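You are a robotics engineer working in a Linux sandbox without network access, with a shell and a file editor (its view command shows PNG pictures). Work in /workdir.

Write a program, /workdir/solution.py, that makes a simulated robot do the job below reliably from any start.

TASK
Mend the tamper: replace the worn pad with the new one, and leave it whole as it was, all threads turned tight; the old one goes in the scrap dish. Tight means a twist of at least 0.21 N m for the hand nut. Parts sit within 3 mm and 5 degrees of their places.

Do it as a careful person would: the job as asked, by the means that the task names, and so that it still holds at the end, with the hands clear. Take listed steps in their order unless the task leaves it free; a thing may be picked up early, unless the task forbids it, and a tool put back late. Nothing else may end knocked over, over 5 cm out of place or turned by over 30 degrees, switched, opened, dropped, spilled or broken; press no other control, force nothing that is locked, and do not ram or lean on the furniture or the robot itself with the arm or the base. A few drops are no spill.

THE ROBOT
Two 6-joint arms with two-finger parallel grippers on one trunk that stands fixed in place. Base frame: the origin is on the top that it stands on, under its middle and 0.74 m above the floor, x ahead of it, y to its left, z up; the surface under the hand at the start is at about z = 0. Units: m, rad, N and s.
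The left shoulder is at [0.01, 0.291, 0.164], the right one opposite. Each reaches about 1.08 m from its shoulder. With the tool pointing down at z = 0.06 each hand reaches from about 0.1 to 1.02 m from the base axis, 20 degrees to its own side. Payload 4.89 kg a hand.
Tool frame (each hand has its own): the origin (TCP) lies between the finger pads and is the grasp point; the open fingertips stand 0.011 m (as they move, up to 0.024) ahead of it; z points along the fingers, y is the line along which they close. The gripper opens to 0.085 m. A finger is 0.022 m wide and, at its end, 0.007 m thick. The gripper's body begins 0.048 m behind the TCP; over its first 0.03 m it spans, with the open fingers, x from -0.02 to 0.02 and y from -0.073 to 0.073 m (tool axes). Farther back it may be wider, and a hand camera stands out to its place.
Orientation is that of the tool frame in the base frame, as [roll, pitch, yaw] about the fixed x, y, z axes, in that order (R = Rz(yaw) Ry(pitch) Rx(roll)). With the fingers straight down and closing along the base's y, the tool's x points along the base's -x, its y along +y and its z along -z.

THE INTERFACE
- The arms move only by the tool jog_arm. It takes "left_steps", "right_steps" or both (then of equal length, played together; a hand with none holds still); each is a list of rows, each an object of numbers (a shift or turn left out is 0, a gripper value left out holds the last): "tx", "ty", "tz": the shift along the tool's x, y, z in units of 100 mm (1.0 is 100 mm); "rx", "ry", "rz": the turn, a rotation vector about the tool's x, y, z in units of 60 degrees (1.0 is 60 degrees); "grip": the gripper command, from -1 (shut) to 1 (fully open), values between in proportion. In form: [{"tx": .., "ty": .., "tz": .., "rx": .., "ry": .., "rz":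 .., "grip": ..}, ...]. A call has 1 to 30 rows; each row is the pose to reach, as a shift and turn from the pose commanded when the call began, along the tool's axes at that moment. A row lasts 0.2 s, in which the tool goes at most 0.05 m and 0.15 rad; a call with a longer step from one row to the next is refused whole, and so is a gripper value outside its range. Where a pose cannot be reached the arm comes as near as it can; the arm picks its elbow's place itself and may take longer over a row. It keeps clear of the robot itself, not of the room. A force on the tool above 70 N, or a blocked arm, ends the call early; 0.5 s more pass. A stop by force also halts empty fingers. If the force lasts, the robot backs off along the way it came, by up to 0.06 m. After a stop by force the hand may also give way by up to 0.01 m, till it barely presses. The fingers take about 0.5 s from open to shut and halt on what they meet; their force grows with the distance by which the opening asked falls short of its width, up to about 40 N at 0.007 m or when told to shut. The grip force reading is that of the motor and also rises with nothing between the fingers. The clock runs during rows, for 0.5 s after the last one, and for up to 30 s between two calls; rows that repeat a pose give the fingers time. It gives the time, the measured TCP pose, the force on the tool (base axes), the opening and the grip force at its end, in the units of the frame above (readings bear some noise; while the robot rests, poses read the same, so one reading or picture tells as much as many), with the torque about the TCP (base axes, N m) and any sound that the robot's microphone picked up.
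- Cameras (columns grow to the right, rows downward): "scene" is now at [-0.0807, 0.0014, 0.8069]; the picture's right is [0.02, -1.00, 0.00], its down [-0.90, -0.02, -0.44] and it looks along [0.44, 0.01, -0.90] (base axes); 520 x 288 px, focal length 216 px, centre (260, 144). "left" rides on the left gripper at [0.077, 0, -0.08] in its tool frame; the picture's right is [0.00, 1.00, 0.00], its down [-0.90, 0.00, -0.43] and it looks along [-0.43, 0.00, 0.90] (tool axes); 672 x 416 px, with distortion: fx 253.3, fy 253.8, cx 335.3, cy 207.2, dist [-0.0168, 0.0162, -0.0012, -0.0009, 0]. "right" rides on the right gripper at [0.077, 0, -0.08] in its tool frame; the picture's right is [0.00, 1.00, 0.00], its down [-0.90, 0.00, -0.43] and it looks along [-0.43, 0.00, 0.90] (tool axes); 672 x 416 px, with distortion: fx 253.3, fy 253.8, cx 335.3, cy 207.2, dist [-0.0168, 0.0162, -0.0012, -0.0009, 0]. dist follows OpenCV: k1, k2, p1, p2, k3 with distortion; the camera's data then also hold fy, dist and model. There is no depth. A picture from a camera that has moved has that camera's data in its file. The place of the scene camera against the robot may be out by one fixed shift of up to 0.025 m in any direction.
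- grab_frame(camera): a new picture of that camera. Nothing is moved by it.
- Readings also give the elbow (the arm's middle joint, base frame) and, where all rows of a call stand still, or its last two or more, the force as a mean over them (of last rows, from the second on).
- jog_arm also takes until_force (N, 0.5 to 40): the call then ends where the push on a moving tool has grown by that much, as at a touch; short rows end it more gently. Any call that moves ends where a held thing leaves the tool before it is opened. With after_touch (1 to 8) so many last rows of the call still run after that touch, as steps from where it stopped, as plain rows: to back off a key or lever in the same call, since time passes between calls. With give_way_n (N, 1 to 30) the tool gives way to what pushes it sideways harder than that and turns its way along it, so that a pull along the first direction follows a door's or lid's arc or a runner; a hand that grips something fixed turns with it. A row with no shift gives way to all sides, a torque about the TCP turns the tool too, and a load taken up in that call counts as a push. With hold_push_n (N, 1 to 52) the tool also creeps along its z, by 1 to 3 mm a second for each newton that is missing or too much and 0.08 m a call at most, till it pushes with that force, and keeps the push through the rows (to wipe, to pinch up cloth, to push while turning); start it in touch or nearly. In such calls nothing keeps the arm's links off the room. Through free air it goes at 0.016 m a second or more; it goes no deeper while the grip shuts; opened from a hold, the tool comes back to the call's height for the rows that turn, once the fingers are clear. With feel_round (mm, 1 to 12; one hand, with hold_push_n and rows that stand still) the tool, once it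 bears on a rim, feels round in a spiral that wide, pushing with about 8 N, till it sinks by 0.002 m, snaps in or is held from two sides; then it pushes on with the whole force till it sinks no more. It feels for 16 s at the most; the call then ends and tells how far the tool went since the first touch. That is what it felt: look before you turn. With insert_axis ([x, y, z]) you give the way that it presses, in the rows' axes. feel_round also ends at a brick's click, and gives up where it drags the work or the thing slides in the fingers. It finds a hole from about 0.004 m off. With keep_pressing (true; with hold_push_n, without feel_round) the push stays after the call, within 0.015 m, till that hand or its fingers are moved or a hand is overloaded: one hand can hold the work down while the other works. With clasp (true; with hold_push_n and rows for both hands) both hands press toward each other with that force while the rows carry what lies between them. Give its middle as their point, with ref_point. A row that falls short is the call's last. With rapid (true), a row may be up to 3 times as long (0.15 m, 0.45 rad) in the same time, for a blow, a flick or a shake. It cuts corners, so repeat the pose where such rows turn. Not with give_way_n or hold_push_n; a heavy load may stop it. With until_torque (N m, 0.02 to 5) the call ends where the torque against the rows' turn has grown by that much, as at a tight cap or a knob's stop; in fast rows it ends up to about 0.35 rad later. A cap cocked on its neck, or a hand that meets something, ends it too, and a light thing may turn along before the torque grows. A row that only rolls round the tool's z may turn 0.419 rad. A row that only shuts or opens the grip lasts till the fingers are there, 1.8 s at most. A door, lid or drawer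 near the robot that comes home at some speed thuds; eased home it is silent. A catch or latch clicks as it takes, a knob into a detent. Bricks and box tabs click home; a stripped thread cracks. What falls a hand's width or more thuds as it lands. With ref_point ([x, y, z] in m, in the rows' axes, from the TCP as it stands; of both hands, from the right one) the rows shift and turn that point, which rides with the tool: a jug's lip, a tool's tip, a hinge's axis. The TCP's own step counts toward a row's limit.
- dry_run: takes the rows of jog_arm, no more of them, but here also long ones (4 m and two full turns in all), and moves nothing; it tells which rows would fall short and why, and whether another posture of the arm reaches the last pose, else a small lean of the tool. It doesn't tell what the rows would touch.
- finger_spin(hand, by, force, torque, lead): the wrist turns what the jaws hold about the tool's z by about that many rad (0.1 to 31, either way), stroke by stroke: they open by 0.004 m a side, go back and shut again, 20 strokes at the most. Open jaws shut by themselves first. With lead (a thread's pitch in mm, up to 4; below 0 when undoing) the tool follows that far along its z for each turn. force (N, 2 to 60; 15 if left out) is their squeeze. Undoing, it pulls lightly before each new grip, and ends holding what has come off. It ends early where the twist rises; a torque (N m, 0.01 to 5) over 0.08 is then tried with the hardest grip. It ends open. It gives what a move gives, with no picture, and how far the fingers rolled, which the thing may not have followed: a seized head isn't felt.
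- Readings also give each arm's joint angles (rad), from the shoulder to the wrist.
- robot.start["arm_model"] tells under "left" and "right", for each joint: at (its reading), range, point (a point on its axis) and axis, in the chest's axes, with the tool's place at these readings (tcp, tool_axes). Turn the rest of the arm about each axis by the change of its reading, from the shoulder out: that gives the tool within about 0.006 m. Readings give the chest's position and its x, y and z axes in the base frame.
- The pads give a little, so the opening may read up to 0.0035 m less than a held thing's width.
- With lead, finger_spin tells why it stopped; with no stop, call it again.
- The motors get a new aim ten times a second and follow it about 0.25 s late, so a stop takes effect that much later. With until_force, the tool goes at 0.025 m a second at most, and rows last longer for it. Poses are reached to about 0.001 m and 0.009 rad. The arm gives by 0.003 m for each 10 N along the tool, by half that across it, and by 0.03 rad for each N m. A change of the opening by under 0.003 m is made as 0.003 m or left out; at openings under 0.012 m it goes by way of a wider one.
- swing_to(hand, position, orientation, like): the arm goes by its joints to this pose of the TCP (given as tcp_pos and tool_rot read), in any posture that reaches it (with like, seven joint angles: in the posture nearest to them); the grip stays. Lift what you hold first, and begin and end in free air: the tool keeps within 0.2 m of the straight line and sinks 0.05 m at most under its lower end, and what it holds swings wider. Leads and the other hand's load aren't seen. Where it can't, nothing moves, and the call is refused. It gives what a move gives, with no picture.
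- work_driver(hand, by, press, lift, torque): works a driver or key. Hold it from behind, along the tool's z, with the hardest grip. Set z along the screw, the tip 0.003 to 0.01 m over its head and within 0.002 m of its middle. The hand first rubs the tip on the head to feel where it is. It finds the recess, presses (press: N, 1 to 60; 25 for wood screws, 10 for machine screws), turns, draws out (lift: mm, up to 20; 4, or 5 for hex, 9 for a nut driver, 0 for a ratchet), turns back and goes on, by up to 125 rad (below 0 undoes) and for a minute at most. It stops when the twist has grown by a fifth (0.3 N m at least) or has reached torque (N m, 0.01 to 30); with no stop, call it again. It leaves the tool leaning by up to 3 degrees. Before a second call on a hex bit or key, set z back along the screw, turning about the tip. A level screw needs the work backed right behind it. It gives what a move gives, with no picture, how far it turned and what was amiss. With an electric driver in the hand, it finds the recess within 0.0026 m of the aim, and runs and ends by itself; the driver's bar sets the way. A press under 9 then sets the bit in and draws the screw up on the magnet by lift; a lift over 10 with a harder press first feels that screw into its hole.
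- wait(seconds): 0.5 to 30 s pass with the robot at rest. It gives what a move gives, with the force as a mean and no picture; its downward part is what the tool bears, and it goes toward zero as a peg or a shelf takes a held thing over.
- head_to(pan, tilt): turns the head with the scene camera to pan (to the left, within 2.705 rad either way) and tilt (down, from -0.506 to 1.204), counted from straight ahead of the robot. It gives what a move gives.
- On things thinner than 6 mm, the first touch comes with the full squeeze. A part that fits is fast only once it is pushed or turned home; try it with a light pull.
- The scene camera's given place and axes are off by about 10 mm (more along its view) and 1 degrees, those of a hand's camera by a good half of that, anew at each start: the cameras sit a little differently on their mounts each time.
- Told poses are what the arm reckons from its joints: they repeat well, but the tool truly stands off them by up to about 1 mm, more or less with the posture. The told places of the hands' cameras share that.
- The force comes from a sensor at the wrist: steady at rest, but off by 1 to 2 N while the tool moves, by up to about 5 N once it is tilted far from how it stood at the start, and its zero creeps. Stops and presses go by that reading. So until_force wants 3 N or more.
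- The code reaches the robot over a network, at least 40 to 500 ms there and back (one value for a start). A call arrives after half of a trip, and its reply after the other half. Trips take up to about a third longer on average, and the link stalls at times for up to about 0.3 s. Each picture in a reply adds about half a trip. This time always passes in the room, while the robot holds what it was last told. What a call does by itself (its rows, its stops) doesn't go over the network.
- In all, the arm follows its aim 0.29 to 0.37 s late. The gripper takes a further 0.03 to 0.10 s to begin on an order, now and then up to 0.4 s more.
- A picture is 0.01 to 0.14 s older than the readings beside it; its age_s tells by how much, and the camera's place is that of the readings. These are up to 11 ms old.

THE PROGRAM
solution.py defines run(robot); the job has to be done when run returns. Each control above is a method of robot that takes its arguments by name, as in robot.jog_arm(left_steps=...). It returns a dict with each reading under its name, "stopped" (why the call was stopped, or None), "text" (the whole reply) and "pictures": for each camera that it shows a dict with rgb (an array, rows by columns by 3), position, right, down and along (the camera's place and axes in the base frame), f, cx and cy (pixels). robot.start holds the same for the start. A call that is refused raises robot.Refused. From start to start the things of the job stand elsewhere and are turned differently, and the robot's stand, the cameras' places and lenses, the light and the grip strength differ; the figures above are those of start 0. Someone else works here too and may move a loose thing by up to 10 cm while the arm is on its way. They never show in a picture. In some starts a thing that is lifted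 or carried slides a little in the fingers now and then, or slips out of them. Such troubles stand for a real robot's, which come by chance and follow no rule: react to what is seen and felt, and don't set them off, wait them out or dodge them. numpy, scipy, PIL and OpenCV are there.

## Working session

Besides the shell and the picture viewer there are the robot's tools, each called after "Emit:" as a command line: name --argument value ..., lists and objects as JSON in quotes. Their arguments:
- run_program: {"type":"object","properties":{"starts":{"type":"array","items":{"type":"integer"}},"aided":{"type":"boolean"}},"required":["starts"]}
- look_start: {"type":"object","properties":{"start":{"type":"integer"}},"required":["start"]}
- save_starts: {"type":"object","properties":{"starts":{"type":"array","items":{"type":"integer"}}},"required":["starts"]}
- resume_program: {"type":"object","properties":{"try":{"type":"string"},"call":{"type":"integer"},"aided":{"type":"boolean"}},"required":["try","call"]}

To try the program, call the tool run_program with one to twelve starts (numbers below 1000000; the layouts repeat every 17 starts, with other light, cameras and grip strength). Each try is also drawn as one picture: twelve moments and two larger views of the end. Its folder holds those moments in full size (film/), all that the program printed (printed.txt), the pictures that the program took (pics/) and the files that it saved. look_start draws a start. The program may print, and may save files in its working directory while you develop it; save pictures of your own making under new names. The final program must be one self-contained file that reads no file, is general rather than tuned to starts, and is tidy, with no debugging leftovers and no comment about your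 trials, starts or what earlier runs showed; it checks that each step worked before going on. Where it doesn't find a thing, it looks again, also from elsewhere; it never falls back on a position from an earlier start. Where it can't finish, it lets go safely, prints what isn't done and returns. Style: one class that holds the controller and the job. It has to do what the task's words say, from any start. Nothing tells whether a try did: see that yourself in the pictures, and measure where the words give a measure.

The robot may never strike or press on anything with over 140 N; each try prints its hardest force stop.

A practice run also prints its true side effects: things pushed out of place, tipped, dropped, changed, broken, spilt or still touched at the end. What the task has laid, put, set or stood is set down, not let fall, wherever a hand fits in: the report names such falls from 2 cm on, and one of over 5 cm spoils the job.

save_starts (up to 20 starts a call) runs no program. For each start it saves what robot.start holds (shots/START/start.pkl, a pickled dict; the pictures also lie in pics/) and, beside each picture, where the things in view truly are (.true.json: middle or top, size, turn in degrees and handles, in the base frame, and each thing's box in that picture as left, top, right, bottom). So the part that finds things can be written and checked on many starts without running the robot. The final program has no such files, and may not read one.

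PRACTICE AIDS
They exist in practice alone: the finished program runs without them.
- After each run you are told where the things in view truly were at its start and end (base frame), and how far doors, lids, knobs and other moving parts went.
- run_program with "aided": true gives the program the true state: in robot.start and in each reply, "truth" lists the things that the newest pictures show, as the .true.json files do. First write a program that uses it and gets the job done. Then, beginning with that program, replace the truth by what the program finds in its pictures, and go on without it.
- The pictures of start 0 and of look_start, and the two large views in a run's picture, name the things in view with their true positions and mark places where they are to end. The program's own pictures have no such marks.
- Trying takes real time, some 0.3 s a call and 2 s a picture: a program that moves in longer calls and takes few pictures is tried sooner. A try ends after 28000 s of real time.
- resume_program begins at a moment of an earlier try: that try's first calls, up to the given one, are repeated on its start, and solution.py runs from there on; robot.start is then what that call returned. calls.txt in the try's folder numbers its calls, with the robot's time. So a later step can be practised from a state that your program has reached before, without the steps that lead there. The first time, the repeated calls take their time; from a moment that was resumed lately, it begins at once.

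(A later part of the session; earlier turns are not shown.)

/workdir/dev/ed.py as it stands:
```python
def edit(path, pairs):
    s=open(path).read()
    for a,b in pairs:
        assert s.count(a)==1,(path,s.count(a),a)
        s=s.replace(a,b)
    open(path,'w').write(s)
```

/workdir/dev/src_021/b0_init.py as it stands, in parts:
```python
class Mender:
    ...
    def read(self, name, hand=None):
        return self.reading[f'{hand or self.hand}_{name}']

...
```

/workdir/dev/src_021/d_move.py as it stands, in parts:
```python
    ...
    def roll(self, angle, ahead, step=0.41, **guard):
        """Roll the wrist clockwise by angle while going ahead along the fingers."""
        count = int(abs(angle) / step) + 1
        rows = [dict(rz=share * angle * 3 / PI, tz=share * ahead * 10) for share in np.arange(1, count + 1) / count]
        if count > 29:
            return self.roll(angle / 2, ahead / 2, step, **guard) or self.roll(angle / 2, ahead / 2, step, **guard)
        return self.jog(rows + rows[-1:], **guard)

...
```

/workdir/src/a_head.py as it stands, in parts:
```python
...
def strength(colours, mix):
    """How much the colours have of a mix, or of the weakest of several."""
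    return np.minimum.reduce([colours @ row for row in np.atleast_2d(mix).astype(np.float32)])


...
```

```bash
cd /workdir && cat src/c_plan.py src/d_move.py
```

```text
    # Planning

    def arm(self, hand, poses):
        """For each tool pose: balls round the arm's links, the wrist's roll, and whether the arm can take it."""
        side, shoulder = SIDE[hand], self.shoulder[hand]
        axis = poses[:, :3, 2]
        wrist = poses[:, :3, 3] - 0.242 * axis
        x, y, _ = (wrist - shoulder).T
        radius = np.hypot(x, y).clip(0.134)
        azimuth = np.arctan2(y, x) + side * np.arcsin(0.1333 / radius)
        ahead = np.stack([np.cos(azimuth), np.sin(azimuth), 0 * azimuth], 1)
        inward = side * np.cross(ahead, UP)
        link = side * np.cross(inward, axis)
        link /= norm(link, axis=1, keepdims=True)
        forearm_end = wrist - 0.1 * link - 0.127 * inward
        reach, rise = ((forearm_end - shoulder) * ahead).sum(1), forearm_end[:, 2] - shoulder[2]
        span = np.hypot(reach, rise)
        slope = np.arctan2(rise, reach) + np.arccos(((0.425 ** 2 + span ** 2 - 0.392 ** 2) / (0.85 * span)).clip(-1, 1))
        elbow = shoulder + 0.425 * (np.cos(slope)[:, None] * ahead + np.sin(slope)[:, None] * UP)
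        centres = ([shoulder + out * inward for out in (0.07, 0.11, 0.15)]
                   + [shoulder + 0.138 * inward + share * (elbow - shoulder) for share in (0.2, 0.4, 0.6, 0.8, 1)]
                   + [elbow + share * (forearm_end - elbow) for share in (0.25, 0.5, 0.75, 1)]
                   + [wrist - 0.1 * link, wrist])
        roll = np.arctan2((poses[:, :3, 1] * link).sum(1), -(poses[:, :3, 0] * link).sum(1))
        able = (radius > 0.228) & (span < 0.805) & (np.abs(roll) < ROLL_LIMIT) & (axis[:, 2] < -0.3)
        return Record(centres=np.stack(centres, 1), radii=np.array([0.08] * 3 + [0.06] * 11), roll=roll, able=able)

    def clearance(self, hand, poses, gap, skip=None, laden=False):
        """For each tool pose, the room left round the arm, the gripper and, if laden, the held part."""
        poses = np.asarray(poses)
        things = [item for item in self.known() if item is not skip and item is not self.held]
        arm = self.arm(hand, poses)
        other = next(name for name in SIDE if name != hand)
        parked = self.arm(other, self.parking[other][None])
        balls = gripper_balls(gap)
        if laden and self.held:
            load = load_balls(self.held)
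            balls = np.vstack([balls, np.hstack([carry(self.grasp, load[:, :3]), load[:, 3:]])])
        centres, radii = carry(poses, balls[:, :3]), balls[:, 3]
        links = np.hstack([arm.centres[:, :7], parked.centres.repeat(len(poses), 0)])
        apart = norm(centres[:, :, None] - links[:, None], axis=3) - np.append(arm.radii[:7], parked.radii)
        over_table = np.where(radii > 0.01, centres[..., Z], np.inf)
        room = np.minimum.reduce([distance(centres, things), apart.min(2), over_table, BACK - centres[..., X]]) - radii
        things = [item for item in things if item is not self.body]
        arm_room = np.minimum.reduce([distance(arm.centres, things), arm.centres[..., Z], BACK - arm.centres[..., X]])
        return np.where(arm.able, np.hstack([room, arm_room - arm.radii]).min(1), -1)

    def line(self, hand, start, end, step=0.04):
        """Tool poses, a row apart, straight from start to end; the wrist rolls the way round that is open to it."""
        normal = np.cross(start[:3, 2], end[:3, 2])
        swing = normal * np.arctan2(norm(normal), start[:3, 2] @ end[:3, 2]) / max(norm(normal), 1e-9)
        twist = heading_of((Rotation.from_rotvec(swing).as_matrix() @ start[:3, :3]).T @ end[:3, :3])
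        shift = end[:3, 3] - start[:3, 3]
        for turn in (twist, twist - np.copysign(2 * PI, twist)):
            count = int(np.ceil(max(norm(shift) / step, np.hypot(norm(swing), turn) / 0.125, 1)))
            share = np.arange(1, count + 1)[:, None] / count
            poses = np.tile(np.eye(4), (count, 1, 1))
            poses[:, :3, :3] = (Rotation.from_rotvec(share * swing).as_matrix() @ start[:3, :3]
                                @ Rotation.from_rotvec(share * turn * UP).as_matrix())
            poses[:, :3, 3] = start[:3, 3] + share * shift
            if np.abs(np.diff(self.arm(hand, np.array([start, *poses])).roll)).max() < PI:
                break
        return list(poses)

    def route(self, hand, start, end):
        """Tool poses from start to end that keep clear of everything, or None."""
        gap = self.read('finger_gap', hand)
        at_start, at_end = self.clearance(hand, [start, end], gap, laden=True)
        if at_end < 0:
            return None
        ways = [[]]
        for height in (0.19, 0.28, 0.42):
            first, last = raised(start, to=height), raised(end, to=height)
            ways.append([first, last])
            for pose in (first, last):
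                ways.append([first, frame(*(0.34, 0.05 * SIDE[hand]) - pose[:2, 3]) @ pose, last])
        for offset in self.chance.normal((0, 0, 0.06), 0.04, (30 * (at_start < 0.004), 3)):
            first = frame(*offset) @ start
            ways.append([first, raised(first, to=0.28), raised(end, to=0.28)])
        best, most = None, 0.004
        for way in ways:
            legs = [(a, b) for a, b in pairwise([start, *way, end]) if not np.allclose(a, b)] or [(start, end)]
            poses = [pose for a, b in legs for pose in (*self.line(hand, a, b), b)][:-1]
            passed = [pose for a, b in legs for pose in self.line(hand, a, b, 0.012)]
            room = self.clearance(hand, passed, gap, laden=True).min()
            if room > min(0.012, at_start, at_end) - 0.002:
                return poses
            if room > most:
                best, most = poses, room
        return best

    def ranked(self, options, gap, skip=None):
        """Those options (cost, hand, tool pose) that are clear, as (hand, tool pose), the handiest first.

        When a step keeps failing, chance gets a say in the order, so that other ways are tried.
        """
        scored, whim = [], 0.7 * np.clip(self.failures - 1, 0, 2)
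        for hand in SIDE:
            own = [(cost, pose) for cost, name, pose in options if name == hand]
            if not own:
                continue
            costs, poses = map(np.array, zip(*own))
            room = self.clearance(hand, poses, gap, skip)
            rolls = self.arm(hand, np.array([self.tool(hand), *poses])).roll
            far = norm(poses[:, :3, 3] - self.shoulder[hand], axis=1)
            costs = (costs + 60 * (0.015 - room).clip(0) + 0.08 * np.abs(rolls[1:] - rolls[0]) + 0.04 * np.abs(rolls[1:])
                     + 6 * (far - 0.68).clip(0) + 6 * (0.28 - far).clip(0) + 0.5 * (hand != self.hand))
            costs += whim * (self.chance.random() + self.chance.random(len(costs)))
            scored += [(cost, hand, pose) for cost, pose, free in zip(costs, poses, room) if free > 0.001]
        return [(hand, pose) for _, hand, pose in sorted(scored, key=lambda entry: entry[0])]

    def grips(self, part, gap):
        """Tool poses that grip a part with the fingers closing level, each with its cost. A bar on edge has none."""
        if on_end(part):
            holds = [(0, part.pinch * UP, heading_of(self.tamper.pose) + turn) for turn in TURNS]
        elif abs(part.pose[2, 1]) < 0.3:
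            holds = [(0, part.pinch * UP, heading_of(part.pose) + turn) for turn in (0, PI)]
            holds += [(2, part.rim, heading_of(part.pose) + turn) for turn in (-PI / 2, PI / 2) if part.rim]
        else:
            holds = []
        balls = gripper_balls(gap)
        for (cost, point, heading), lean, higher in product(holds, LEANS, (0, 0.004) if askew(part) else (0,)):
            x, y, z = carry(part.pose, np.array([point]))[0]
            least = 0.0025 + 0.01 * np.cos(lean) + 0.011 * abs(np.sin(lean))
            pose = tool_pose(x, y, max(z, least) + higher, heading, lean) @ frame(z=-PINCH)
            if (distance(carry(pose, balls[:, :3]), [part]) > balls[:, 3]).all():
                yield cost + 2.5 * abs(lean) + 200 * higher, pose

    def spots(self, part, near):
        """Upright poses for a part on the bare table, well clear of all else, each with its cost; best first."""
        turns = [0.0] if part.round else TURNS
        cells = PLAN[::6, ::6].reshape(-1, 2)
        cells = cells[(cells[:, 0] > 0.1) & (cells[:, 0] < 0.62) & (np.abs(cells[:, 1]) < 0.45)]
        poses = np.repeat([frame(yaw=heading_of(part.pose) + turn) for turn in turns], len(cells), 0)
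        poses[:, :2, 3] = np.tile(cells, (len(turns), 1))
        balls = load_balls(part)[::2]
        points = carry(poses, balls[:, :3])
        others = [item for item in self.known() if item is not part]
        others += [ghost for name, ghost in self.reserved.items() if name != part.name]
        room = (distance(points, others) - balls[:, 3]).min(1)
        index = np.rint((points[..., :2] - PLAN[0, 0]) / CELL).astype(int).clip(0, np.array(PLAN.shape[:2]) - 1)
        usable = (room > 0.018) & self.bare[index[..., 0], index[..., 1]].all(1)
        cramped = (0.3 - cdist(poses[:, :2, 3], [shoulder[:2] for shoulder in self.shoulder.values()])).clip(0).sum(1)
        cramped += (0.18 - norm(poses[:, :2, 3], axis=1)).clip(0)
        costs = (3 * norm(poses[:, :2, 3] - near[:2, 3], axis=1) + 15 * (0.055 - room).clip(0) + 15 * cramped
                 + 0.15 * np.abs(np.repeat(turns, len(cells))))
        return [(costs[i], poses[i]) for i in costs.argsort() if usable[i]]

    def places(self, part, target, tilt):
        """Poses in which a part may end on the tamper, in the dish or (with no target) on the table, with costs.

        A part that is laid on its side on the table is left with room to take it again from its top end.
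        """
        if target is self.tamper:
            places = [(0, target.pose @ part.home)]
        elif target is self.dish:
            places = [(40 * abs(x), target.pose @ frame(x, 0, DISH_FLOOR)) for x in (0, 0.025, -0.025)]
        else:
            places = self.spots(part, part.pose if part.home is None else self.tamper.pose @ part.home)
            places = places[:12] + places[12:400:12]
        places = [(cost, pose @ frame(yaw=turn)) for cost, pose in places for turn in (TURNS if part.round else [0])]
        if places and tilt and target is None:
            regrips = [pose @ tool_pose(0.02, 0, 0.03, PI, max(LEANS)) for _, pose in places]
            room = np.maximum(*(self.clearance(hand, regrips, part.width + PLAY, part) for hand in SIDE))
            places = compress(places, room > 0.005)
        rest = resting(part, tilt)
        return [(cost + 4 * tilt, pose @ rest) for cost, pose in places]

    def stroke(self, hand, pose, sense):
        """How far the wrist can roll round the nut at this tool pose, clockwise or (sense -1) the other way."""
        nut = min(self.nuts, key=lambda nut: norm(nut.pose[:3, 3] - pose[:3, 3]))
        poses = [raised(pose, 0.003) @ frame(yaw=sense * 0.19 * step) for step in range(31)]
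        clear = self.clearance(hand, poses, nut.width + PLAY, nut) > 0.002
        return 0.19 * max(np.append(clear, False).argmin() - 1, 5)

    def for_turning(self, options, sense):
        """Those options that are plumb and leave room to turn a nut; the shorter the stroke, the higher the cost."""
        options = [(self.stroke(hand, pose, sense), hand, pose) for _, hand, pose in options if pose[2, 2] < -0.999]
        return [(-0.8 * stroke, hand, pose) for stroke, hand, pose in options if stroke > 1.8]

    # Moving

    def jog(self, rows, **guard):
        """Play rows on the working hand. Tells whether the guard (until_force or the like) stopped them."""
        rows = [{key: float(value) for key, value in row.items()} for row in rows]
        self.reading = self.robot.jog_arm(**{f'{self.hand}_steps': rows}, **guard)
        if self.held:
            self.held.pose = self.tool() @ self.grasp
            if not self.holding(self.held):
                raise self.lose()
        stopped = self.reading['stopped']
        if stopped and not guard:
            self.caution = dict(until_force=15)
            raise RuntimeError(stopped)
        return bool(stopped)

    @staticmethod
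    def aimed(pose):
        """A pose's orientation in whole steps of the arm's aim, which goes by half degrees."""
        angles = Rotation.from_matrix(pose[:3, :3]).as_euler('xyz', degrees=True)
        return Rotation.from_euler('xyz', np.round(2 * angles) / 2, degrees=True)

    def rows_to(self, poses):
        """Rows for tool poses, in whole steps of the arm's aim; a long turn goes on past half a circle."""
        back = self.aimed(self.tool()).inv()
        rows, turn = [], np.zeros(3)
        for pose in poses:
            shift = back.apply(np.round(pose[:3, 3] - self.read('tcp_pos'), 3))
            short = (back * self.aimed(pose)).as_rotvec()
            long = short * (1 - 2 * PI / max(norm(short), 1e-9))
            turn = long if norm(long - turn) < norm(short - turn) else short
            rows.append(dict(zip(('tx', 'ty', 'tz', 'rx', 'ry', 'rz'), map(float, (*shift * 10, *turn * 3 / PI)))))
        return rows

    def follow(self, poses, **guard):
        """Go through tool poses and come to rest at the last. Tells whether the guard stopped the move."""
        poses = [*poses, poses[-1]]
        for first in range(0, len(poses), 23):
            if self.jog(self.rows_to(poses[first:first + 23]), **guard):
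                return True
        if not guard and norm(self.tool()[:3, 3] - poses[-1][:3, 3]) > 0.008:
            raise RuntimeError('the arm fell short of its aim')
        return False

    def move(self, pose, step=0.04, **guard):
        return self.follow(self.line(self.hand, self.tool(), pose, step), **guard)

    def settle(self, pose):
        """Go to a pose in free air, as exactly as the arm's steps allow."""
        self.move(pose)
        for _ in range(2):
            if max(abs(value) for value in self.rows_to([pose])[0].values()) > 1e-4:
                self.follow([pose])

    def rise(self, by, step=0.04, **guard):
        """Go straight up or down from the pose last asked for, keeping any strain to the side as it is."""
        count = int(abs(by) / step) + 1
        shift = self.aimed(self.tool()).inv().apply(UP * round(by, 3) * 10)
        rows = [dict(zip(('tx', 'ty', 'tz'), shift * i / count)) for i in range(1, count + 1)]
        return self.jog(rows + rows[-1:], **guard)

    def roll(self, angle, ahead, step=0.41, **guard):
        """Roll the wrist clockwise by angle while going ahead along the fingers."""
        count = int(abs(angle) / step) + 1
        rows = [dict(rz=share * angle * 3 / PI, tz=share * ahead * 10) for share in np.arange(1, count + 1) / count]
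        if count > 29:
            return self.roll(angle / 2, ahead / 2, step, **guard) or self.roll(angle / 2, ahead / 2, step, **guard)
        return self.jog(rows + rows[-1:], **guard)

    def set_gap(self, gap):
        self.jog([dict(grip=min(gap / 0.0425 - 1, 1))])

    def height(self):
        return self.read('tcp_pos')[2]

    def park(self):
        here, there = self.tool(), self.parking[self.hand]
        if not np.allclose(here, there, atol=0.02):
            self.follow(self.route(self.hand, here, there) or self.line(self.hand, here, there))

    def switch_to(self, hand):
        if hand != self.hand:
            self.park()
            self.hand = hand

    def in_reach(self, poses):
        """Whether the robot itself finds these tool poses, one after the other, in reach."""
        stride = len(poses) // 28 + 1
        try:
            reply = self.robot.dry_run(**{f'{self.hand}_steps': self.rows_to(poses[::-1][::stride][::-1])})
        except self.robot.Refused:
            return False
        return 'fall short' not in reply['text']

    def approach(self, plans):
        """Take the first plan (hand, tool poses) that can be carried out, go to its first pose and give its poses."""
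        for hand, poses in islice(plans, 24):
            way = self.route(hand, self.tool(hand), poses[0])
            if way is not None:
                self.switch_to(hand)
                if self.in_reach(way + poses[1:]):
                    if self.follow(way, **self.caution):
                        raise RuntimeError(f'the {hand} hand met something on its way')
                    return poses
        return None
```

```bash
cd /workdir && cat src/e_job.py
```

```text
    # Handling parts

    @staticmethod
    def lifted(part, pose):
        """The tool pose that holds a part clear above where it is gripped or set down with this pose."""
        if (pose @ frame(z=PINCH))[2, 3] < part.pinch + 0.01:
            return raised(pose, 0.06)
        return raised(pose, to=STUD_TOP + 0.018 + part.pinch + PINCH)

    def close_in(self, base, hover):
        """Measure a thing from here and again from the tool pose hover, which goes with the thing.

        Gives how far the thing is from where it was thought to be; or None, if it had to be found anew.
        """
        before = base.pose
        views = [self.look()]
        if self.refine(base, views) >= base.good_fit:
            self.move(base.pose @ inv(before) @ hover)
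            views.append(self.look())
            self.refine(base, views, 0.002)
            if self.agreement(self.with_nuts(base), views[1:], unseen=1) >= base.good_fit:
                return base.pose @ inv(before)
        self.failures += 1
        self.find(base, [] if base.width else views[-1:])
        return None

    def grip_options(self, part, target, gap):
        """Grips (hand, tool pose) that let a part be put on the target; after those, any that let it be laid down."""
        options = [(cost, hand, pose) for cost, pose in self.grips(part, gap) for hand in SIDE]
        if self.threaded(part):
            yield from self.ranked(self.for_turning(options, -1), gap, part)
            return
        grips = self.ranked(options, gap, part)
        aims = [None] if target is None or target is self.tamper and askew(part) else [target, None]
        for aim, tilt in product(aims, stances(part)):
            moves = np.array([pose @ inv(part.pose) for _, pose in self.places(part, aim, tilt)])
            for hand, pose in grips:
                if len(moves) and self.clearance(hand, moves @ pose, part.width + PLAY, part).max() > 0.001:
                    yield hand, pose

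    def go_over(self, part, target):
        """Go high above a grip for a part. Gives its tool pose, or None."""
        for gap in (part.width + PLAY, part.width + LEAST_PLAY):
            plan = self.approach((hand, [raised(pose, to=LOOK_HEIGHT), pose])
                                 for hand, pose in self.grip_options(part, target, gap))
            if plan:
                return plan[1]
        return None

    def drags(self, part):
        """Ways (loose part, shift) to give the fingers more room round a part, by dragging it or one beside it."""
        middle, options = middle_of(part, part.pose), []
        shifts = np.array([length * frame(yaw=turn)[:3, X] for length in (0.02, 0.035, 0.05) for turn in TURNS])
        for item in self.parts:
            if item.on_tamper is None and item.pose[Z, 3] < 0.045 and distance(middle, [item]) < ELBOW_ROOM:
                others = [other for other in self.known() if other is not item]
                near, after = (others, middle + shifts) if item is part else ([item], middle - shifts)
                gains = sum(crowding(middle, other) - crowding(after, other) for other in near)
                gains += 0.05 * self.failures * self.chance.random(len(shifts)) - norm(shifts, axis=1)
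                options += [(gain - 10 * brushing(item, shift, others), item, shift) for gain, shift in zip(gains, shifts)]
        return [option[1:] for option in sorted(options, key=lambda option: -option[0])]

    def drag(self, part, shift):
        """Press the shut fingertips on a part and drag it along the table. Tells whether they could get at it."""
        slide, middle = frame(*shift), middle_of(part, part.pose)
        poses = [(lean, tool_pose(*middle, turn, lean) @ frame(z=-FINGERTIP)) for turn in TURNS for lean in LEANS[:3]]
        options = [(2.5 * lean, hand, pose) for lean, pose in poses for hand in SIDE
                   if self.clearance(hand, [slide @ pose], 0, part)[0] > 0.001]
        plan = self.approach((hand, [raised(pose, to=LOOK_HEIGHT), pose, slide @ pose])
                             for hand, pose in self.ranked(options, 0, part))
        if plan is None:
            return False
        self.set_gap(0)
        self.move(raised(plan[1], to=bounds(part, part.pose)[1][Z] + FINGERTIP + 0.015))
        if self.lower(plan[1][Z, 3] - 0.006):
            self.move(slide @ self.tool(), 0.004, hold_push_n=12)
        self.rise(0.06)
        moved = [item for item in self.parts if item.on_tamper is None and brushing(part, shift, [item]) > 0.005]
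        for item in moved:
            item.pose = slide @ item.pose
        for item in moved:
            self.find(item)
        return True

    def make_room(self, part):
        part.misses = 0
        for item, shift in self.drags(part)[:12]:
            if self.drag(item, shift):
                break

    def reach_for(self, part, target):
        """Go above a part, measure where it is, and lower the open fingers round it.

        A part that they have missed is looked for anew; if they keep missing it, they are given more room.
        """
        for _ in range(4):
            if part.misses:
                self.find(part if part.on_tamper is None else self.tamper)
            if part.misses > 1 and part.on_tamper is None:
                self.make_room(part)
            base = part if part.on_tamper is None else self.tamper
            pose = self.go_over(part, target)
            if pose is None:
                part.misses += 1
                continue
            grip = inv(part.pose) @ pose
            self.set_gap(part.width + PLAY)
            if self.close_in(base, self.lifted(part, pose)) is not None:
                break
        else:
            raise self.miss(part, f'no way to grip the {part.name}')
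        pose = part.pose @ grip
        gaps = part.width + np.linspace(PLAY, LEAST_PLAY, 3)
        gap = max(gaps, key=lambda gap: min(self.clearance(self.hand, [pose], gap)[0], 0.003))
        if gap < gaps[0]:
            self.set_gap(gap)
        self.settle(self.lifted(part, pose))
        if self.rise(pose[2, 3] - self.height(), 0.01, until_force=8):
            raise self.miss(part, f'the fingers met something on their way to the {part.name}')
        self.grasp = inv(grip)
        self.grasp[[X, Z], 3] += (inv(self.tool()) @ pose)[[X, Z], 3]

    def clasp(self, part):
        self.set_gap(0)
        if not self.holding(part):
            raise self.miss(part, f'the fingers did not close on the {part.name}')
        part.misses = 0

    def lift(self, part):
        """Take the gripped part straight up and off whatever it is on. One that sticks is left on the tamper."""
        self.held, part.on_tamper = part, None
        if self.rise(self.lifted(part, self.tool())[2, 3] - self.height(), 0.01, until_force=15):
            self.lose()
            raise RuntimeError(f'the {part.name} sticks')

    def let_go(self, part):
        """Open the fingers and draw them up, clear of the part."""
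        self.held = None
        self.set_gap(part.width + PLAY)
        self.rise(self.lifted(part, self.tool())[2, 3] - self.height())

    def lower(self, height):
        """Go straight down, gently, till the held part touches. Tells whether it did so above this tool height."""
        while self.height() > height + 0.002:
            way = max(height - self.height(), -0.055)
            if self.rise(way, 0.002, until_force=5):
                return True
            if way > -0.055:
                break
        return False

    def outlooks(self, part, pose, target):
        """Ways in from above to a tool pose that sets the part down, such that the camera sees the target."""
        high, near = raised(pose, to=LOOK_HEIGHT), self.lifted(part, pose)
        if target is None:
            return [[near, pose]]
        if part.round:
            return [[high, near, pose]]
        return [[high @ frame(0.03, aside), raised(near, 0.03) @ frame(0.0, aside), near, pose]
                for aside in np.roll((0.1, -0.1), self.failures)]

    def carry_to(self, target):
        """Carry the held part to its place on the target, if any. Gives the tool poses above that place and in it."""
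        part = self.held
        for _ in range(3):
            options = [(cost, self.hand, pose @ inv(self.grasp))
                       for tilt in stances(part) for cost, pose in self.places(part, target, tilt)]
            if target is self.tamper and part.name == 'hand nut':
                options = self.for_turning(options, 1)
            plan = self.approach((hand, way) for hand, pose in self.ranked(options, part.width + PLAY)
                                 for way in self.outlooks(part, pose, target))
            if plan is None:
                break
            change = np.eye(4) if target is None else self.close_in(target, plan[1])
            if change is not None:
                return change @ plan[-2:]
        raise RuntimeError(f'no way to set the {part.name} down')

    def lay_down(self, target=None):
        """Set the held part down in the dish or on the table.

        One that touches far too early has met something or has slid in the fingers; another place will tell which.
        """
        part = self.held
        _, pose = self.carry_to(target)
        self.lower(pose[2, 3] - 0.04)
        part.pose = pose @ self.grasp
        if self.height() > pose[2, 3] + SLIDE:
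            self.grasp = inv(self.tool()) @ part.pose
            self.bare[norm(PLAN - part.pose[:2, 3], axis=2) < 0.03] = False
            raise RuntimeError(f'the {part.name} touched too early on its way down')
        self.let_go(part)

    def press_home(self, height):
        """Lower the held part till it bears with the tool at this height, feeling for the way where it catches.

        A part that bears early and has no way further down has slid in the fingers, if they reach that far up it.
        """
        overlap = bounds(self.held, np.eye(4))[1][Z] - self.held.pinch + SLIDE
        for _ in range(5):
            if not self.lower(height - 0.007):
                break
            caught = self.height()
            if caught < height + 0.0025:
                return
            self.jog([{}] * 3, hold_push_n=10, feel_round=4, insert_axis=list(map(float, -self.tool()[2, :3])))
            if self.height() > caught - 0.0015:
                if caught < height + overlap:
                    return
                break
        raise RuntimeError(f'the {self.held.name} does not go home')

    def put_on(self):
        """Put the held part in its place on the tamper; a nut is screwed on and tightened."""
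        part = self.held
        above, pose = self.carry_to(self.tamper)
        self.settle(above)
        if part.name == 'hand nut':
            self.screw_on(part, pose)
        else:
            self.press_home(pose[2, 3])
        self.seat(part, part.home)
        self.let_go(part)

    # Threads

    @staticmethod
    def threaded(part):
        return part.name == 'hand nut' and part.on_tamper is not None

    def wrist(self):
        return self.arm(self.hand, self.tool()[None]).roll[0]

    def holds_fast(self):
        """Whether the gripped nut stays down under a light pull."""
        before = self.height()
        self.rise(0.003)
        return self.height() < before + 0.001

    def regrip(self, nut, wrist):
        """Open the fingers, bring the wrist back to this roll and the tool to the nut's height, and grip again."""
        self.held = None
        self.set_gap(nut.width + 0.01)
        self.roll(wrist - self.wrist(), round(self.height() - nut.pose[2, 3] - nut.pinch - PINCH, 3))
        self.clasp(nut)

    def turn(self, angle, step=0.41, **guard):
        """Turn the gripped nut clockwise, following its thread. Tells whether the guard stopped it."""
        return self.roll(angle, angle * LEAD, step, **guard)

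    def unscrew(self, nut):
        """Undo the gripped nut, stroke by stroke, till it is off its thread."""
        first, stroke = self.wrist(), self.stroke(self.hand, self.tool(), -1)
        for _ in range(int(2 * THREAD_LENGTH / LEAD / stroke)):
            self.turn(-stroke)
            if not self.holds_fast():
                return
            self.seat(nut, raised(nut.home, min((nut.on_tamper - nut.home)[2, 3] + stroke * LEAD, THREAD_LENGTH)))
            self.regrip(nut, first)
        raise RuntimeError('the hand nut does not come off')

    def screw_on(self, nut, pose):
        """Start the held nut on its thread, run it down to where the tool has this pose, and tighten it."""
        first, stroke = self.wrist(), self.stroke(self.hand, pose, 1)
        for _ in range(3):
            self.press_home(pose[2, 3] + THREAD_LENGTH - 0.0007)
            self.turn(stroke)
            if self.holds_fast():
                break
            self.roll(-stroke, 0)
        else:
            raise RuntimeError('the hand nut does not catch its thread')
        left, snug = THREAD_LENGTH, False
        for _ in range(int(1.6 * THREAD_LENGTH / LEAD / stroke) + 3):
            left -= (self.wrist() - first) * LEAD
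            self.seat(nut, raised(nut.home, max(left, 0.0005)))
            self.regrip(nut, first)
            if snug and left < 0.002:
                return self.tighten(nut, first)
            snug = self.turn(stroke, 0.41 if left > (stroke + PI) * LEAD else 0.15, until_torque=SNUG)
        raise RuntimeError('the hand nut does not run down its thread')

    def tighten(self, nut, first):
        """Turn the snug nut slowly, stroke by stroke, till it has twice been measured to bear a firm twist."""
        firm = 0
        for _ in range(12):
            self.turn(1.1, 0.04, until_torque=TIGHT)
            firm += abs(self.read('ft_torque')[2]) > FIRM
            if firm == 2:
                return
            self.regrip(nut, first)
        raise RuntimeError('the hand nut does not get tight')

    # The job

    def calibrate(self, overview):
        """Find how the working hand's camera really sits, from views of the tamper from all sides.

        The camera's error turns with the hand, so the tamper is amid the places where it seems to be.
        """
        views = [overview]
        for along, height in ((0.0, 0.3), (0.06, 0.19), (-0.06, 0.19)):
            x, y, _ = carry(self.tamper.pose, np.array([[along, 0, 0]]))[0]
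            poses = [tool_pose(x, y, height, heading_of(self.tamper.pose) + turn) for turn in TURNS[::3]]
            while poses:
                pose = poses.pop(np.abs(self.arm(self.hand, np.array(poses)).roll - self.wrist()).argmin())
                if self.approach([(self.hand, [pose])]):
                    views.append(self.look())
        places = [self.tamper.pose[:2, 3] for view in views[1:5] if self.recognise(self.tamper, [view])]
        if len(views) < 6 or not places:
            raise RuntimeError(f'the {self.hand} camera does not get enough views of the tamper')
        self.put(self.tamper, frame(*np.median(places, 0), yaw=heading_of(self.tamper.pose)))
        for slack in (0.025, 0.012, 0.006):
            quality = self.refine(self.tamper, views, slack, calibrate=True)
        if quality < 0.55:
            raise RuntimeError(f'the {self.hand} camera could not be calibrated')
        self.calibrated.add(self.hand)
        for view in views:
            view.calibrated = True
        return views

    def survey(self):
        """Park the arms, calibrate both cameras and find the things of the job."""
        self.calibrated.clear()
        overviews, views = [], []
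        self.switch_to('right')
        self.switch_to('left')
        for hand, station in zip(SIDE, STATIONS):
            self.mount[hand] = np.eye(4)
            if not self.approach([(hand, [tool_pose(*station, 0.38, PI, 0.45)])]):
                raise RuntimeError(f'the {hand} hand cannot get over the table')
            overviews.append(self.look())
            if not self.calibrated:
                self.find(self.tamper, overviews)
                self.switch_to(hand)
            views += self.calibrate(overviews[-1])
            self.find_leaflet(views)
        for item in (self.dish, self.new_pad):
            self.find(item, overviews)
        self.map_table(overviews)
        for bar in (self.top_bar, self.guide_bar):
            for _, pose in self.spots(bar, bar.pose)[:1]:
                self.reserved[bar.name] = Record(solids=bar.solids, pose=pose)

    def worn_pad(self):
        """Tell the worn pad, which is brown, from the others."""
        for view in chain(self.lookouts(self.tamper), self.overviews(self.tamper)):
            browns = []
            for pad in self.pads:
                points = carry(pad.pose, drum(0.03, 0, 0).corners + 0.0187 * UP)
                colours = colours_at(view, project(view, points)[None])[0][self.in_sight(view, points)]
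                browns.append(np.median(colours @ (1, 0, -1) / colours.sum(1)) if len(colours) > 20 else 0)
            if sum(brown > 0.2 for brown in browns) == 1:
                worn = self.pads[np.argmax(browns)]
                worn.name, worn.solids[0].colour, worn.solids[1].colour = 'worn pad', BROWN, BROWN
                return worn
        raise RuntimeError('the worn pad cannot be told from the others')

    def check_dish(self, pad):
        """Make sure that the dish is still round the pad that was just set down."""
        view = self.look()
        if self.refine(self.dish, [view]) < self.dish.good_fit:
            self.find(self.dish, [view])
        if (np.abs(bounds(pad, inv(self.dish.pose) @ pad.pose))[:, :2] > self.dish.solids[0].half[:2] + 0.002).any():
            raise RuntimeError('the worn pad is not in the dish')

    def bring(self, part, target):
        """Bring a part onto the tamper, into the dish or (with no target) onto the table."""
        self.reach_for(part, target)
        crooked = askew(part)
        self.clasp(part)
        if self.threaded(part):
            self.unscrew(part)
        self.lift(part)
        if target is not self.tamper:
            self.lay_down(target)
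        elif crooked:
            raise RuntimeError(f'the {part.name} has to be stood on the table first')
        else:
            self.put_on()
        if target is self.dish:
            self.check_dish(part)

    def recover(self):
        """Get clear of the work, and lay down what the hand still holds."""
        if self.held:
            self.lift(self.held)
            self.lay_down()
        else:
            self.set_gap(max(self.read('finger_gap'), 0.04))
            self.rise(max(0.17 - self.height(), 0), 0.01, until_force=30)

    def persist(self, step, *arguments):
        """Carry a step out, through any setbacks."""
        self.failures, self.caution = 0, {}
        end = self.reading['time_s'] + PATIENCE
        for _ in range(TRIES):
            try:
                if self.setback:
                    self.recover()
                self.setback = None
                return step(*arguments)
            except (RuntimeError, ValueError, self.robot.Refused) as setback:
                self.setback = setback
                self.failures += 1
            if self.reading['time_s'] > end:
                break
        raise RuntimeError(self.setback)

    def withdraw(self):
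        """Set down what is still held, right where it is if need be, and take the hand out of the way."""
        try:
            self.persist(self.park)
        except RuntimeError:
            if self.held:
                self.lower(0.02)
                self.let_go(self.held)
                self.park()

    def mend(self):
        stack = [*self.nuts, self.top_bar, *self.spacers, self.guide_bar]
        todo = ['take the tamper apart', 'put the worn pad in the scrap dish', 'fit the new pad', 'build the tamper up']
        try:
            self.persist(self.survey)
            for part in stack:
                self.persist(self.bring, part, None)
            todo.pop(0)
            worn = self.persist(self.worn_pad)
            self.persist(self.bring, worn, self.dish)
            todo.pop(0)
            self.new_pad.home = worn.home
            self.persist(self.bring, self.new_pad, self.tamper)
            todo.pop(0)
            for part in reversed(stack):
                self.persist(self.bring, part, self.tamper)
            print('The tamper is mended.')
        except RuntimeError as reason:
            print(f'Stopped: {reason}. Not done: {", ".join(todo)}.')
        try:
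            self.withdraw()
        except (RuntimeError, self.robot.Refused) as reason:
            print(f'The hand could not be drawn back: {reason}.')


def run(robot):
    Mender(robot).mend()
```

```bash
cd /workdir && diff <(cat dev/src_021/a_head.py dev/src_021/b_vision.py) <(cat src/a_head.py src/b_vision.py); cat dev/rv.py; cat dev/t30.py
```

```text
48a49
> ELBOW_ROOM = 0.065  # from the middle of a fallen part; within it, other things may hinder the gripper
156c157
<                              box(0.42, 0.19, 0, 0.001)], good_fit=0.28)
---
>                              box(0.42, 0.19, 0, 0.001)], good_fit=0.25)
281a283,294
> def brushing(part, shift, things):
>     """How deep a part runs into the things, summed over four stages of a shift."""
>     balls = load_balls(part)
>     stages = carry(part.pose, balls[:, :3]) + np.linspace(0, shift, 5)[1:, None]
>     return (balls[:, 3] - distance(stages, things)).clip(0).max(1).sum()
> 
> 
> def crowding(points, item):
>     """How much a thing hinders a grip at each of the points, from 0 (not at all) to 1."""
>     return (1 - distance(points, [item]) / ELBOW_ROOM).clip(0, 1) ** 2
> 
> 
315a329,332
> def far_off(item, views):
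>     return max(norm((view.tool - item.pose)[:2, 3]) for view in views) > 0.18
> 
> 
371,372c388,392
< def likely_poses(things, view, turns):
<     """Shifts and turns on the table that lay the things' outlines on colour steps in the view, best first."""
---
> def likely_poses(things, view, turns, last):
>     """Shifts and turns on the table that lay the things' outlines on colour steps in the view, best first.
> 
>     Those near the last pose, if there is one, are favoured.
>     """
388c408
<                 outside = np.fmin(foot, top)
---
>                 outside = np.maximum(np.fmin(foot, top), strength(np.ones(3), colour))
391c411
<                     sheet += np.fmax(np.roll(inside, near, (0, 1)) - np.roll(outside, far, (0, 1)), 0).clip(0, 0.2)
---
>                     sheet += np.fmax(np.roll(inside, near, (0, 1)) - np.roll(outside, far, (0, 1)), 0).clip(0, 0.3)
393c413,415
<     for _ in range(30):
---
>     if last is not None:
>         best /= 1 + 2 * norm(PLAN - last[:2, 3], axis=-1)
>     for _ in range(40):
439c461,464
<         """The things' outline points in sight: place, pixel and normal of the edge found within reach, direction."""
---
>         """The things' outline points in sight: place, pixel and normal of the edge found within reach, direction.
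> 
>         Where a part of the same colour is behind an outline, there is no edge to be seen.
>         """
455c480,482
<                 merged = hidden(2 * points - eye, eye, [Record(solids=alike, pose=item.pose)])
---
>                 behind = [part for part in self.parts if part is not item and part is not self.held
>                           and part.pose is not None and part.solids[0].colour is colour]
>                 merged = hidden(2 * points - eye, eye, [Record(solids=alike, pose=item.pose), *behind])
515,516c542,549
<         """Put a thing, by turns, in the poses at these heights that the views make likely and the others leave open."""
<         middle = -PI / 2 if item.pose is None else heading_of(item.pose)
---
>         """Put a thing, by turns, in the poses at these heights that the views make likely and the others leave open.
> 
>         The first guess is that it is still where it was. Tells of each guess whether it is off the table.
>         """
>         last = item.pose
>         middle = -PI / 2 if last is None else heading_of(last)
>         if last is not None and len(views) > 1:
>             yield bounds(item, last)[0][Z] > 0.001
524c557
<             poses = (place @ rest for place in likely_poses(self.with_nuts(item), view, turns) for rest in rests)
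---
>             poses = (place @ rest for place in likely_poses(self.with_nuts(item), view, turns, last) for rest in rests)
526c559
<             for pose in islice(poses, 24 if item.round else 5):
---
>             for pose in islice(poses, 36 if item.round else 5):
528c561
<                 yield height
---
>                 yield height > 0
536,537c569,570
<         for height in self.guesses(item, views, (0.0, *PERCHES) if in_depth else [0.0], others):
<             if height and best > 0.8:
---
>         for perched in self.guesses(item, views, (0.0, *PERCHES) if in_depth else [0.0], others):
>             if perched and best > 0.8:
539c572
<             quality = self.refine(item, views, 0.012, not views[0].calibrated, height > 0)
---
>             quality = self.refine(item, views, 0.012, not views[0].calibrated, perched)
541,542c574,575
<             convincing = quality > item.good_fit + (0.2 if height else 0.07 if in_depth else 0.15)
<             score = quality + 0.1 * upright(item) - 0.05 * (height > 0)
---
>             convincing = quality > item.good_fit + (0.2 if perched else 0.07 if in_depth else 0.15)
>             score = quality + 0.1 * upright(item) - 0.05 * perched
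583,584c616
<                 far = len(group) > 1 and max(norm((view.tool - item.pose)[:2, 3]) for view in group) > 0.18
<                 if not item.width or not (far or askew(item)):
---
>                 if not item.width or not (askew(item) or len(group) > 1 and far_off(item, group)):
587c619
<                 if closer and self.recognise(item, closer if len(closer) > 1 else [*closer, group[-1]]):
---
>                 if closer and self.recognise(item, [group[-1], *closer][-2:]) and not far_off(item, closer):
591a624,634
> 
>     def find_leaflet(self, views):
>         """Of the poses that single views give the leaflet, take the one that fits them all best."""
>         fits = []
>         for view in views:
>             self.leaflet.pose = None
>             if self.recognise(self.leaflet, [view]):
>                 fits.append((self.refine(self.leaflet, views, 0.01), self.leaflet.pose))
>         quality, self.leaflet.pose = max(fits, key=lambda fit: fit[0], default=(0, None))
>         if quality < self.leaflet.good_fit:
>             self.find(self.leaflet)
"""replay of recorded views: rv.load('011_start17') -> list of (record, Mender with the state then, view)"""
import sys,os
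os.environ['OMP_NUM_THREADS']='1'; os.environ['OPENBLAS_NUM_THREADS']='1'
exec(open('/workdir/dev/vt.py').read())
def records(run):
    f=open('/workdir/runs/%s/views.pkl'%run,'rb')
    while True:
        try: yield pickle.load(f)
        except EOFError: return
def restore(r,k):
    m=V(k); fresh=dict(vars(m)); st=r['state']
    for key in('mount','grey','calibrated','camera_to_tool','hand','grasp'): setattr(m,key,st[key])
    old=[st['tamper'],st['dish'],st['leaflet'],*st['parts']]
    for a,b in zip([m.tamper,m.dish,m.leaflet,*m.parts],old):
        a.pose,a.home,a.on_tamper=b.pose,b.home,b.on_tamper
        if b is st['held']: m.held=a
        if b.name=='worn pad': a.name=b.name; a.solids[0].colour,a.solids[1].colour=BROWN,BROWN
    m.reading=r['reading']; m.robot.s=r['picture']
    return m,m.look()
"""leaflet: per-view recognition and all-view agreement: t30.py RUN ..."""
exec(open('/workdir/dev/rv.py').read())
import re
for run in sys.argv[1:]:
    k=int(run.split('start')[1]); L=open('/workdir/runs/%s/log.txt'%run).read()
    n=len(re.findall('LOOK',L[:L.index('find(leaflet')])); R=list(islice(records(run),n+1))
    m,_=restore(R[n],k); mount=m.mount['left']; views=[]
    for r in R[:n]:
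        _,v=restore(r,k); v.mount=mount; v.calibrated=True; views.append(v)
    T=[t for r in R for t in r['truth'] or [] if 'leaflet' in t['name']][0]; out=[]; t0=time.time()
    for v in views:
        m.leaflet.pose=None
        if m.recognise(m.leaflet,[v]):
            q1=m.agreement([m.leaflet],[v]); p=m.leaflet.pose; q=m.refine(m.leaflet,views,0.01)
            out.append('%.2f/%.2f:%.0f'%(q1,q,1000*norm(m.leaflet.pose[:2,3]-T['centre'][:2])))
        else: out.append('-')
    print(run,' '.join(out),'%.0fs'%(time.time()-t0),flush=True)
```

```bash
cd /workdir && python3 - <<'E'
exec(open('dev/ed.py').read())
edit('src/a_head.py',[
("""                outside = np.maximum(np.fmin(foot, top), strength(np.ones(3), colour))
""","""                outside = np.maximum(np.fmin(foot, top), strength(np.ones(3), colour) if small else -1)
"""),
("""                    sheet += np.fmax(np.roll(inside, near, (0, 1)) - np.roll(outside, far, (0, 1)), 0).clip(0, 0.3)
""","""                    step = np.roll(inside, near, (0, 1)) - np.roll(outside, far, (0, 1))
                    sheet += np.fmax(step, 0).clip(0, 0.3 if small else 0.2)
"""),
("""    Those near the last pose, if there is one, are favoured.
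    \"\"\"
""","""    Those near the last pose, if there is one, are favoured. A small thing has to stand out from the table itself.
    \"\"\"
    small = things[0].width is not None
"""),
])
E
python3 dev/build.py && sed -i 's/out.append(.leaflet .+err(m.leaflet,.tamper leaflet.))/out.append("leaflet "+(err(m.leaflet,"tamper leaflet") if m.leaflet.pose is not None else "NONE"))/' dev/t31.py && grep -n leaflet dev/t31.py && (timeout 560 python3 dev/t31.py 0 > /tmp/t31_0.txt 2>&1 & timeout 560 python3 dev/t31.py 1 > /tmp/t31_1.txt 2>&1; wait; cat /tmp/t31_0.txt /tmp/t31_1.txt)
```

```text
1468 lines
7:    n1=len(re.findall('LOOK',L[:L.index('find(leaflet')])); n=len(re.findall('LOOK',L[:L.index('find(scrap')])); R=list(islice(records(run),n+1))
15:    m.find_leaflet(views[:n1]); out.append("leaflet "+(err(m.leaflet,"tamper leaflet") if m.leaflet.pose is not None else "NONE"))
016_start53 tamper 2; leaflet 2; scrap dish 0/4; new pad 0/3 12s
016_start59 tamper 4; leaflet 5; scrap dish 0/3; new pad -/- 12s
016_start61 tamper 6; leaflet 3; scrap dish 0/2; new pad 0/2 14s
016_start63 tamper 2; leaflet 4; scrap dish 0/-; new pad 0/1 11s
016_start66 tamper 5; leaflet 5; scrap dish 0/1; new pad 0/1 11s
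016_start69 tamper 4; leaflet 112; scrap dish 0/3; new pad 0/2 12s
020_start83 tamper 3; leaflet 2; scrap dish 0/0; new pad 0/2 11s
020_start85 tamper 2; leaflet 3; scrap dish 0/1; new pad -/- 12s
020_start87 tamper 11; leaflet 3; scrap dish -/0; new pad 0/1 12s
020_start89 tamper 5; leaflet 4; scrap dish 0/2; new pad 0/2 12s
020_start91 tamper 10; leaflet 3; scrap dish -/0; new pad 0/- 12s
020_start93 tamper 8; leaflet 4; scrap dish 0/2; new pad 0/- 12s
021_start100 tamper 3; leaflet 2; scrap dish 0/1; new pad 0/0 11s
021_start102 tamper 2; leaflet 2; scrap dish 0/2; new pad -/0 12s
021_start104 tamper 7; leaflet 4; scrap dish 0/2; new pad 0/2 11s
021_start106 tamper 8; leaflet 4; scrap dish 0/2; new pad 0/1 12s
021_start96 tamper 3; leaflet 2; scrap dish 0/1; new pad 0/1 12s
021_start98 tamper 11; leaflet 5; scrap dish 0/3; new pad 0/3 11s
016_start57 tamper 2; leaflet 3; scrap dish -/0; new pad 0/- 13s
016_start60 tamper 2; leaflet 4; scrap dish 0/2; new pad 0/1 13s
016_start62 tamper 3; leaflet 5; scrap dish 0/2; new pad 0/2 13s
016_start65 tamper 5; leaflet 110; scrap dish 0/1; new pad 0/1 13s
016_start68 tamper 7; leaflet 4; scrap dish 0/2; new pad 0/2 13s
016_start70 tamper 9; leaflet 2; scrap dish 0/1; new pad 0/0 12s
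020_start84 tamper 7; leaflet 4; scrap dish 0/1; new pad 0/0 13s
020_start86 tamper 14; leaflet 2; scrap dish 0/2; new pad 0/1 12s
020_start88 tamper 1; leaflet 4; scrap dish 0/1; new pad 0/0 12s
020_start90 tamper 4; leaflet 3; scrap dish 0/3; new pad 0/- 12s
020_start92 tamper 4; leaflet 4; scrap dish 0/3; new pad 0/2 12s
020_start94 tamper 6; leaflet 3; scrap dish 0/1; new pad 0/1 11s
021_start101 tamper 6; leaflet 1; scrap dish 0/2; new pad 0/2 12s
021_start103 tamper 7; leaflet 3; scrap dish 0/1; new pad 0/1 12s
021_start105 tamper 8; leaflet 3; scrap dish 0/2; new pad 0/1 12s
021_start95 tamper 3; leaflet 3; scrap dish 0/2; new pad 0/2 12s
021_start97 tamper 5; leaflet 4; scrap dish 0/-; new pad 0/1 11s
021_start99 tamper 6; leaflet 6; scrap dish 0/3; new pad 0/1 11s
```

```bash
cd /workdir && (python3 dev/t30.py 016_start69 020_start87 021_start97 > /tmp/a.txt 2>&1 & python3 dev/t30.py 016_start65 021_start95 016_start53 > /tmp/b.txt 2>&1; wait; cat /tmp/a.txt /tmp/b.txt); cat dev/views.py; grep -n -i "leaflet" runs/016_start69/log.txt | head; grep -n -i leaflet runs/016_start65/log.txt | head
```

```text
016_start69 - - - - - - - - - - 0.64/0.51:112 - - 5s
020_start87 0.61/0.35:3 - 0.48/0.35:3 - - - - 0.65/0.35:3 0.71/0.35:3 - 0.43/0.35:3 - - 5s
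021_start97 - 0.52/0.70:4 - - - - - - - - - 0.47/0.70:4 - 5s
016_start65 - 0.58/0.50:3 0.51/0.50:3 0.61/0.50:3 - - - - - - 0.46/0.53:110 - - 5s
021_start95 0.59/0.23:139 0.53/0.55:3 - 0.60/0.55:3 - - - 0.55/0.55:3 - - 0.50/0.55:3 - - 5s
016_start53 0.52/0.35:2 0.46/0.35:2 0.60/0.35:2 - - - - 0.63/0.35:2 - - 0.42/0.35:2 - - 5s
"""python3 dev/views.py RUN:i,j,k [RUN:i ...] cols: montage of logged looks (LOOK numbers)"""
import sys,pickle,numpy as np
from PIL import Image, ImageDraw
out=[]; cols=int(sys.argv[-1])
for arg in sys.argv[1:-1]:
    run,want=arg.split(':'); want=[int(i) for i in want.split(',')]
    f=open('/workdir/runs/%s/views.pkl'%run,'rb'); ims={}; n=0
    while n<=max(want):
        try: r=pickle.load(f)
        except EOFError: break
        if n in want:
            im=Image.fromarray(np.asarray(r['picture']['rgb'],np.uint8)).rotate(180); ImageDraw.Draw(im).text((3,3),'%s LOOK %d'%(run,n),fill=(0,255,0)); ims[n]=im
        n+=1
    out+=[ims[i] for i in want if i in ims]
w,h=out[0].size
W=Image.new('RGB',(w*cols,h*((len(out)+cols-1)//cols)))
for i,im in enumerate(out): W.paste(im,(i%cols*w,i//cols*h))
W.save('/workdir/v/pm.png')
67:  62.8  find(leaflet, [13])
68:  62.8   recognise(leaflet, [view]) -> False None
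69:  62.8   recognise(leaflet, [view]) -> False None
70:  62.8   recognise(leaflet, [view]) -> False None
71:  62.8   recognise(leaflet, [view]) -> False None
72:  62.8   recognise(leaflet, [view]) -> False None
73:  62.8   recognise(leaflet, [view]) -> False None
74:  62.8   recognise(leaflet, [view]) -> False None
75:  62.8   recognise(leaflet, [view]) -> False None
76:  62.8   recognise(leaflet, [view]) -> False None
67:  63.6  find(leaflet, [13])
68:  63.6   recognise(leaflet, [view]) -> False None
69:  63.6   recognise(leaflet, [view]) -> True <0.6247 0.1494 0.0005 h-82.5 t0.0>
70:  63.6  find(leaflet, [13]) -> None <0.6247 0.1494 0.0005 h-82.5 t0.0>
96: 103.9   LOOK 18 call 63 pad d(215.8 106.8 -14.5) y0.0 t0; leaflet d(-2.8 1.6 0.0) y0.5 t0
100: 108.0   LOOK 19 call 66 pad d(215.8 106.8 -14.5) y0.0 t0; leaflet d(-2.8 1.6 0.0) y0.5 t0
104: 112.2   LOOK 20 call 69 pad d(215.8 106.8 -14.5) y0.0 t0; leaflet d(-2.8 1.6 0.0) y0.5 t0
108: 116.3   LOOK 21 call 72 pad d(215.8 106.8 -14.5) y0.0 t0; leaflet d(-2.8 1.6 0.0) y0.5 t0
112: 118.7   LOOK 22 call 75 pad d(215.8 106.8 -14.5) y0.0 t0; leaflet d(-2.8 1.6 0.0) y0.5 t0
116: 122.9   LOOK 23 call 78 pad d(215.8 106.8 -14.5) y0.0 t0; leaflet d(-2.8 1.6 0.0) y0.5 t0
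```

```bash
cd /workdir && python3 dev/views.py 016_start69:0,1,2,3,7,10 016_start65:0,1,10 3; sed -n 76,82p runs/016_start69/log.txt
```

```text
  62.8   recognise(leaflet, [view]) -> False None
  62.8   recognise(leaflet, [view]) -> False None
  62.8   recognise(leaflet, [view]) -> True <0.5493 0.3010 0.0005 h-92.0 t0.0>
  62.8  find(leaflet, [13]) -> None <0.5493 0.3010 0.0005 h-92.0 t0.0>
  62.8  approach([[right [<0.4200 -0.2000 0.3800 h-0.0 t25.8>]]])
  62.8   park()
  81.4   in_reach([12]) -> True
--
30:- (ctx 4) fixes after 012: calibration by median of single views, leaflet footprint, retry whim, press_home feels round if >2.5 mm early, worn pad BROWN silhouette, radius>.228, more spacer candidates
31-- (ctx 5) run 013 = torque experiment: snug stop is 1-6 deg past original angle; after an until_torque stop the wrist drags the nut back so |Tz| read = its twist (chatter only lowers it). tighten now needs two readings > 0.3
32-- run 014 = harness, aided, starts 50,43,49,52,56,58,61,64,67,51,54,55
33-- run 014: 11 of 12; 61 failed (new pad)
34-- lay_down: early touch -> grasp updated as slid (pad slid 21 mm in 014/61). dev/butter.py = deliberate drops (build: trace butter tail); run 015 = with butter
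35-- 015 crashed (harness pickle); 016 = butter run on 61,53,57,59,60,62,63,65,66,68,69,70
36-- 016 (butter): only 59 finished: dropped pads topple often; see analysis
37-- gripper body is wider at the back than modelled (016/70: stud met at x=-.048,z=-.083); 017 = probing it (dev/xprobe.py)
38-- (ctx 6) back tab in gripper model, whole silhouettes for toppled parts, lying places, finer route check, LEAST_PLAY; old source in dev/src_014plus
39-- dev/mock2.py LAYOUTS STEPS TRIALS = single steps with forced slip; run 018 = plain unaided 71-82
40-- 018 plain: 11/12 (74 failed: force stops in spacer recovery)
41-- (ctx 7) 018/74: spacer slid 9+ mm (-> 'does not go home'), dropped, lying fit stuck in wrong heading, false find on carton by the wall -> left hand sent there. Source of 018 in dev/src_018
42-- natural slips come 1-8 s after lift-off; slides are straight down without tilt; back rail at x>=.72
```

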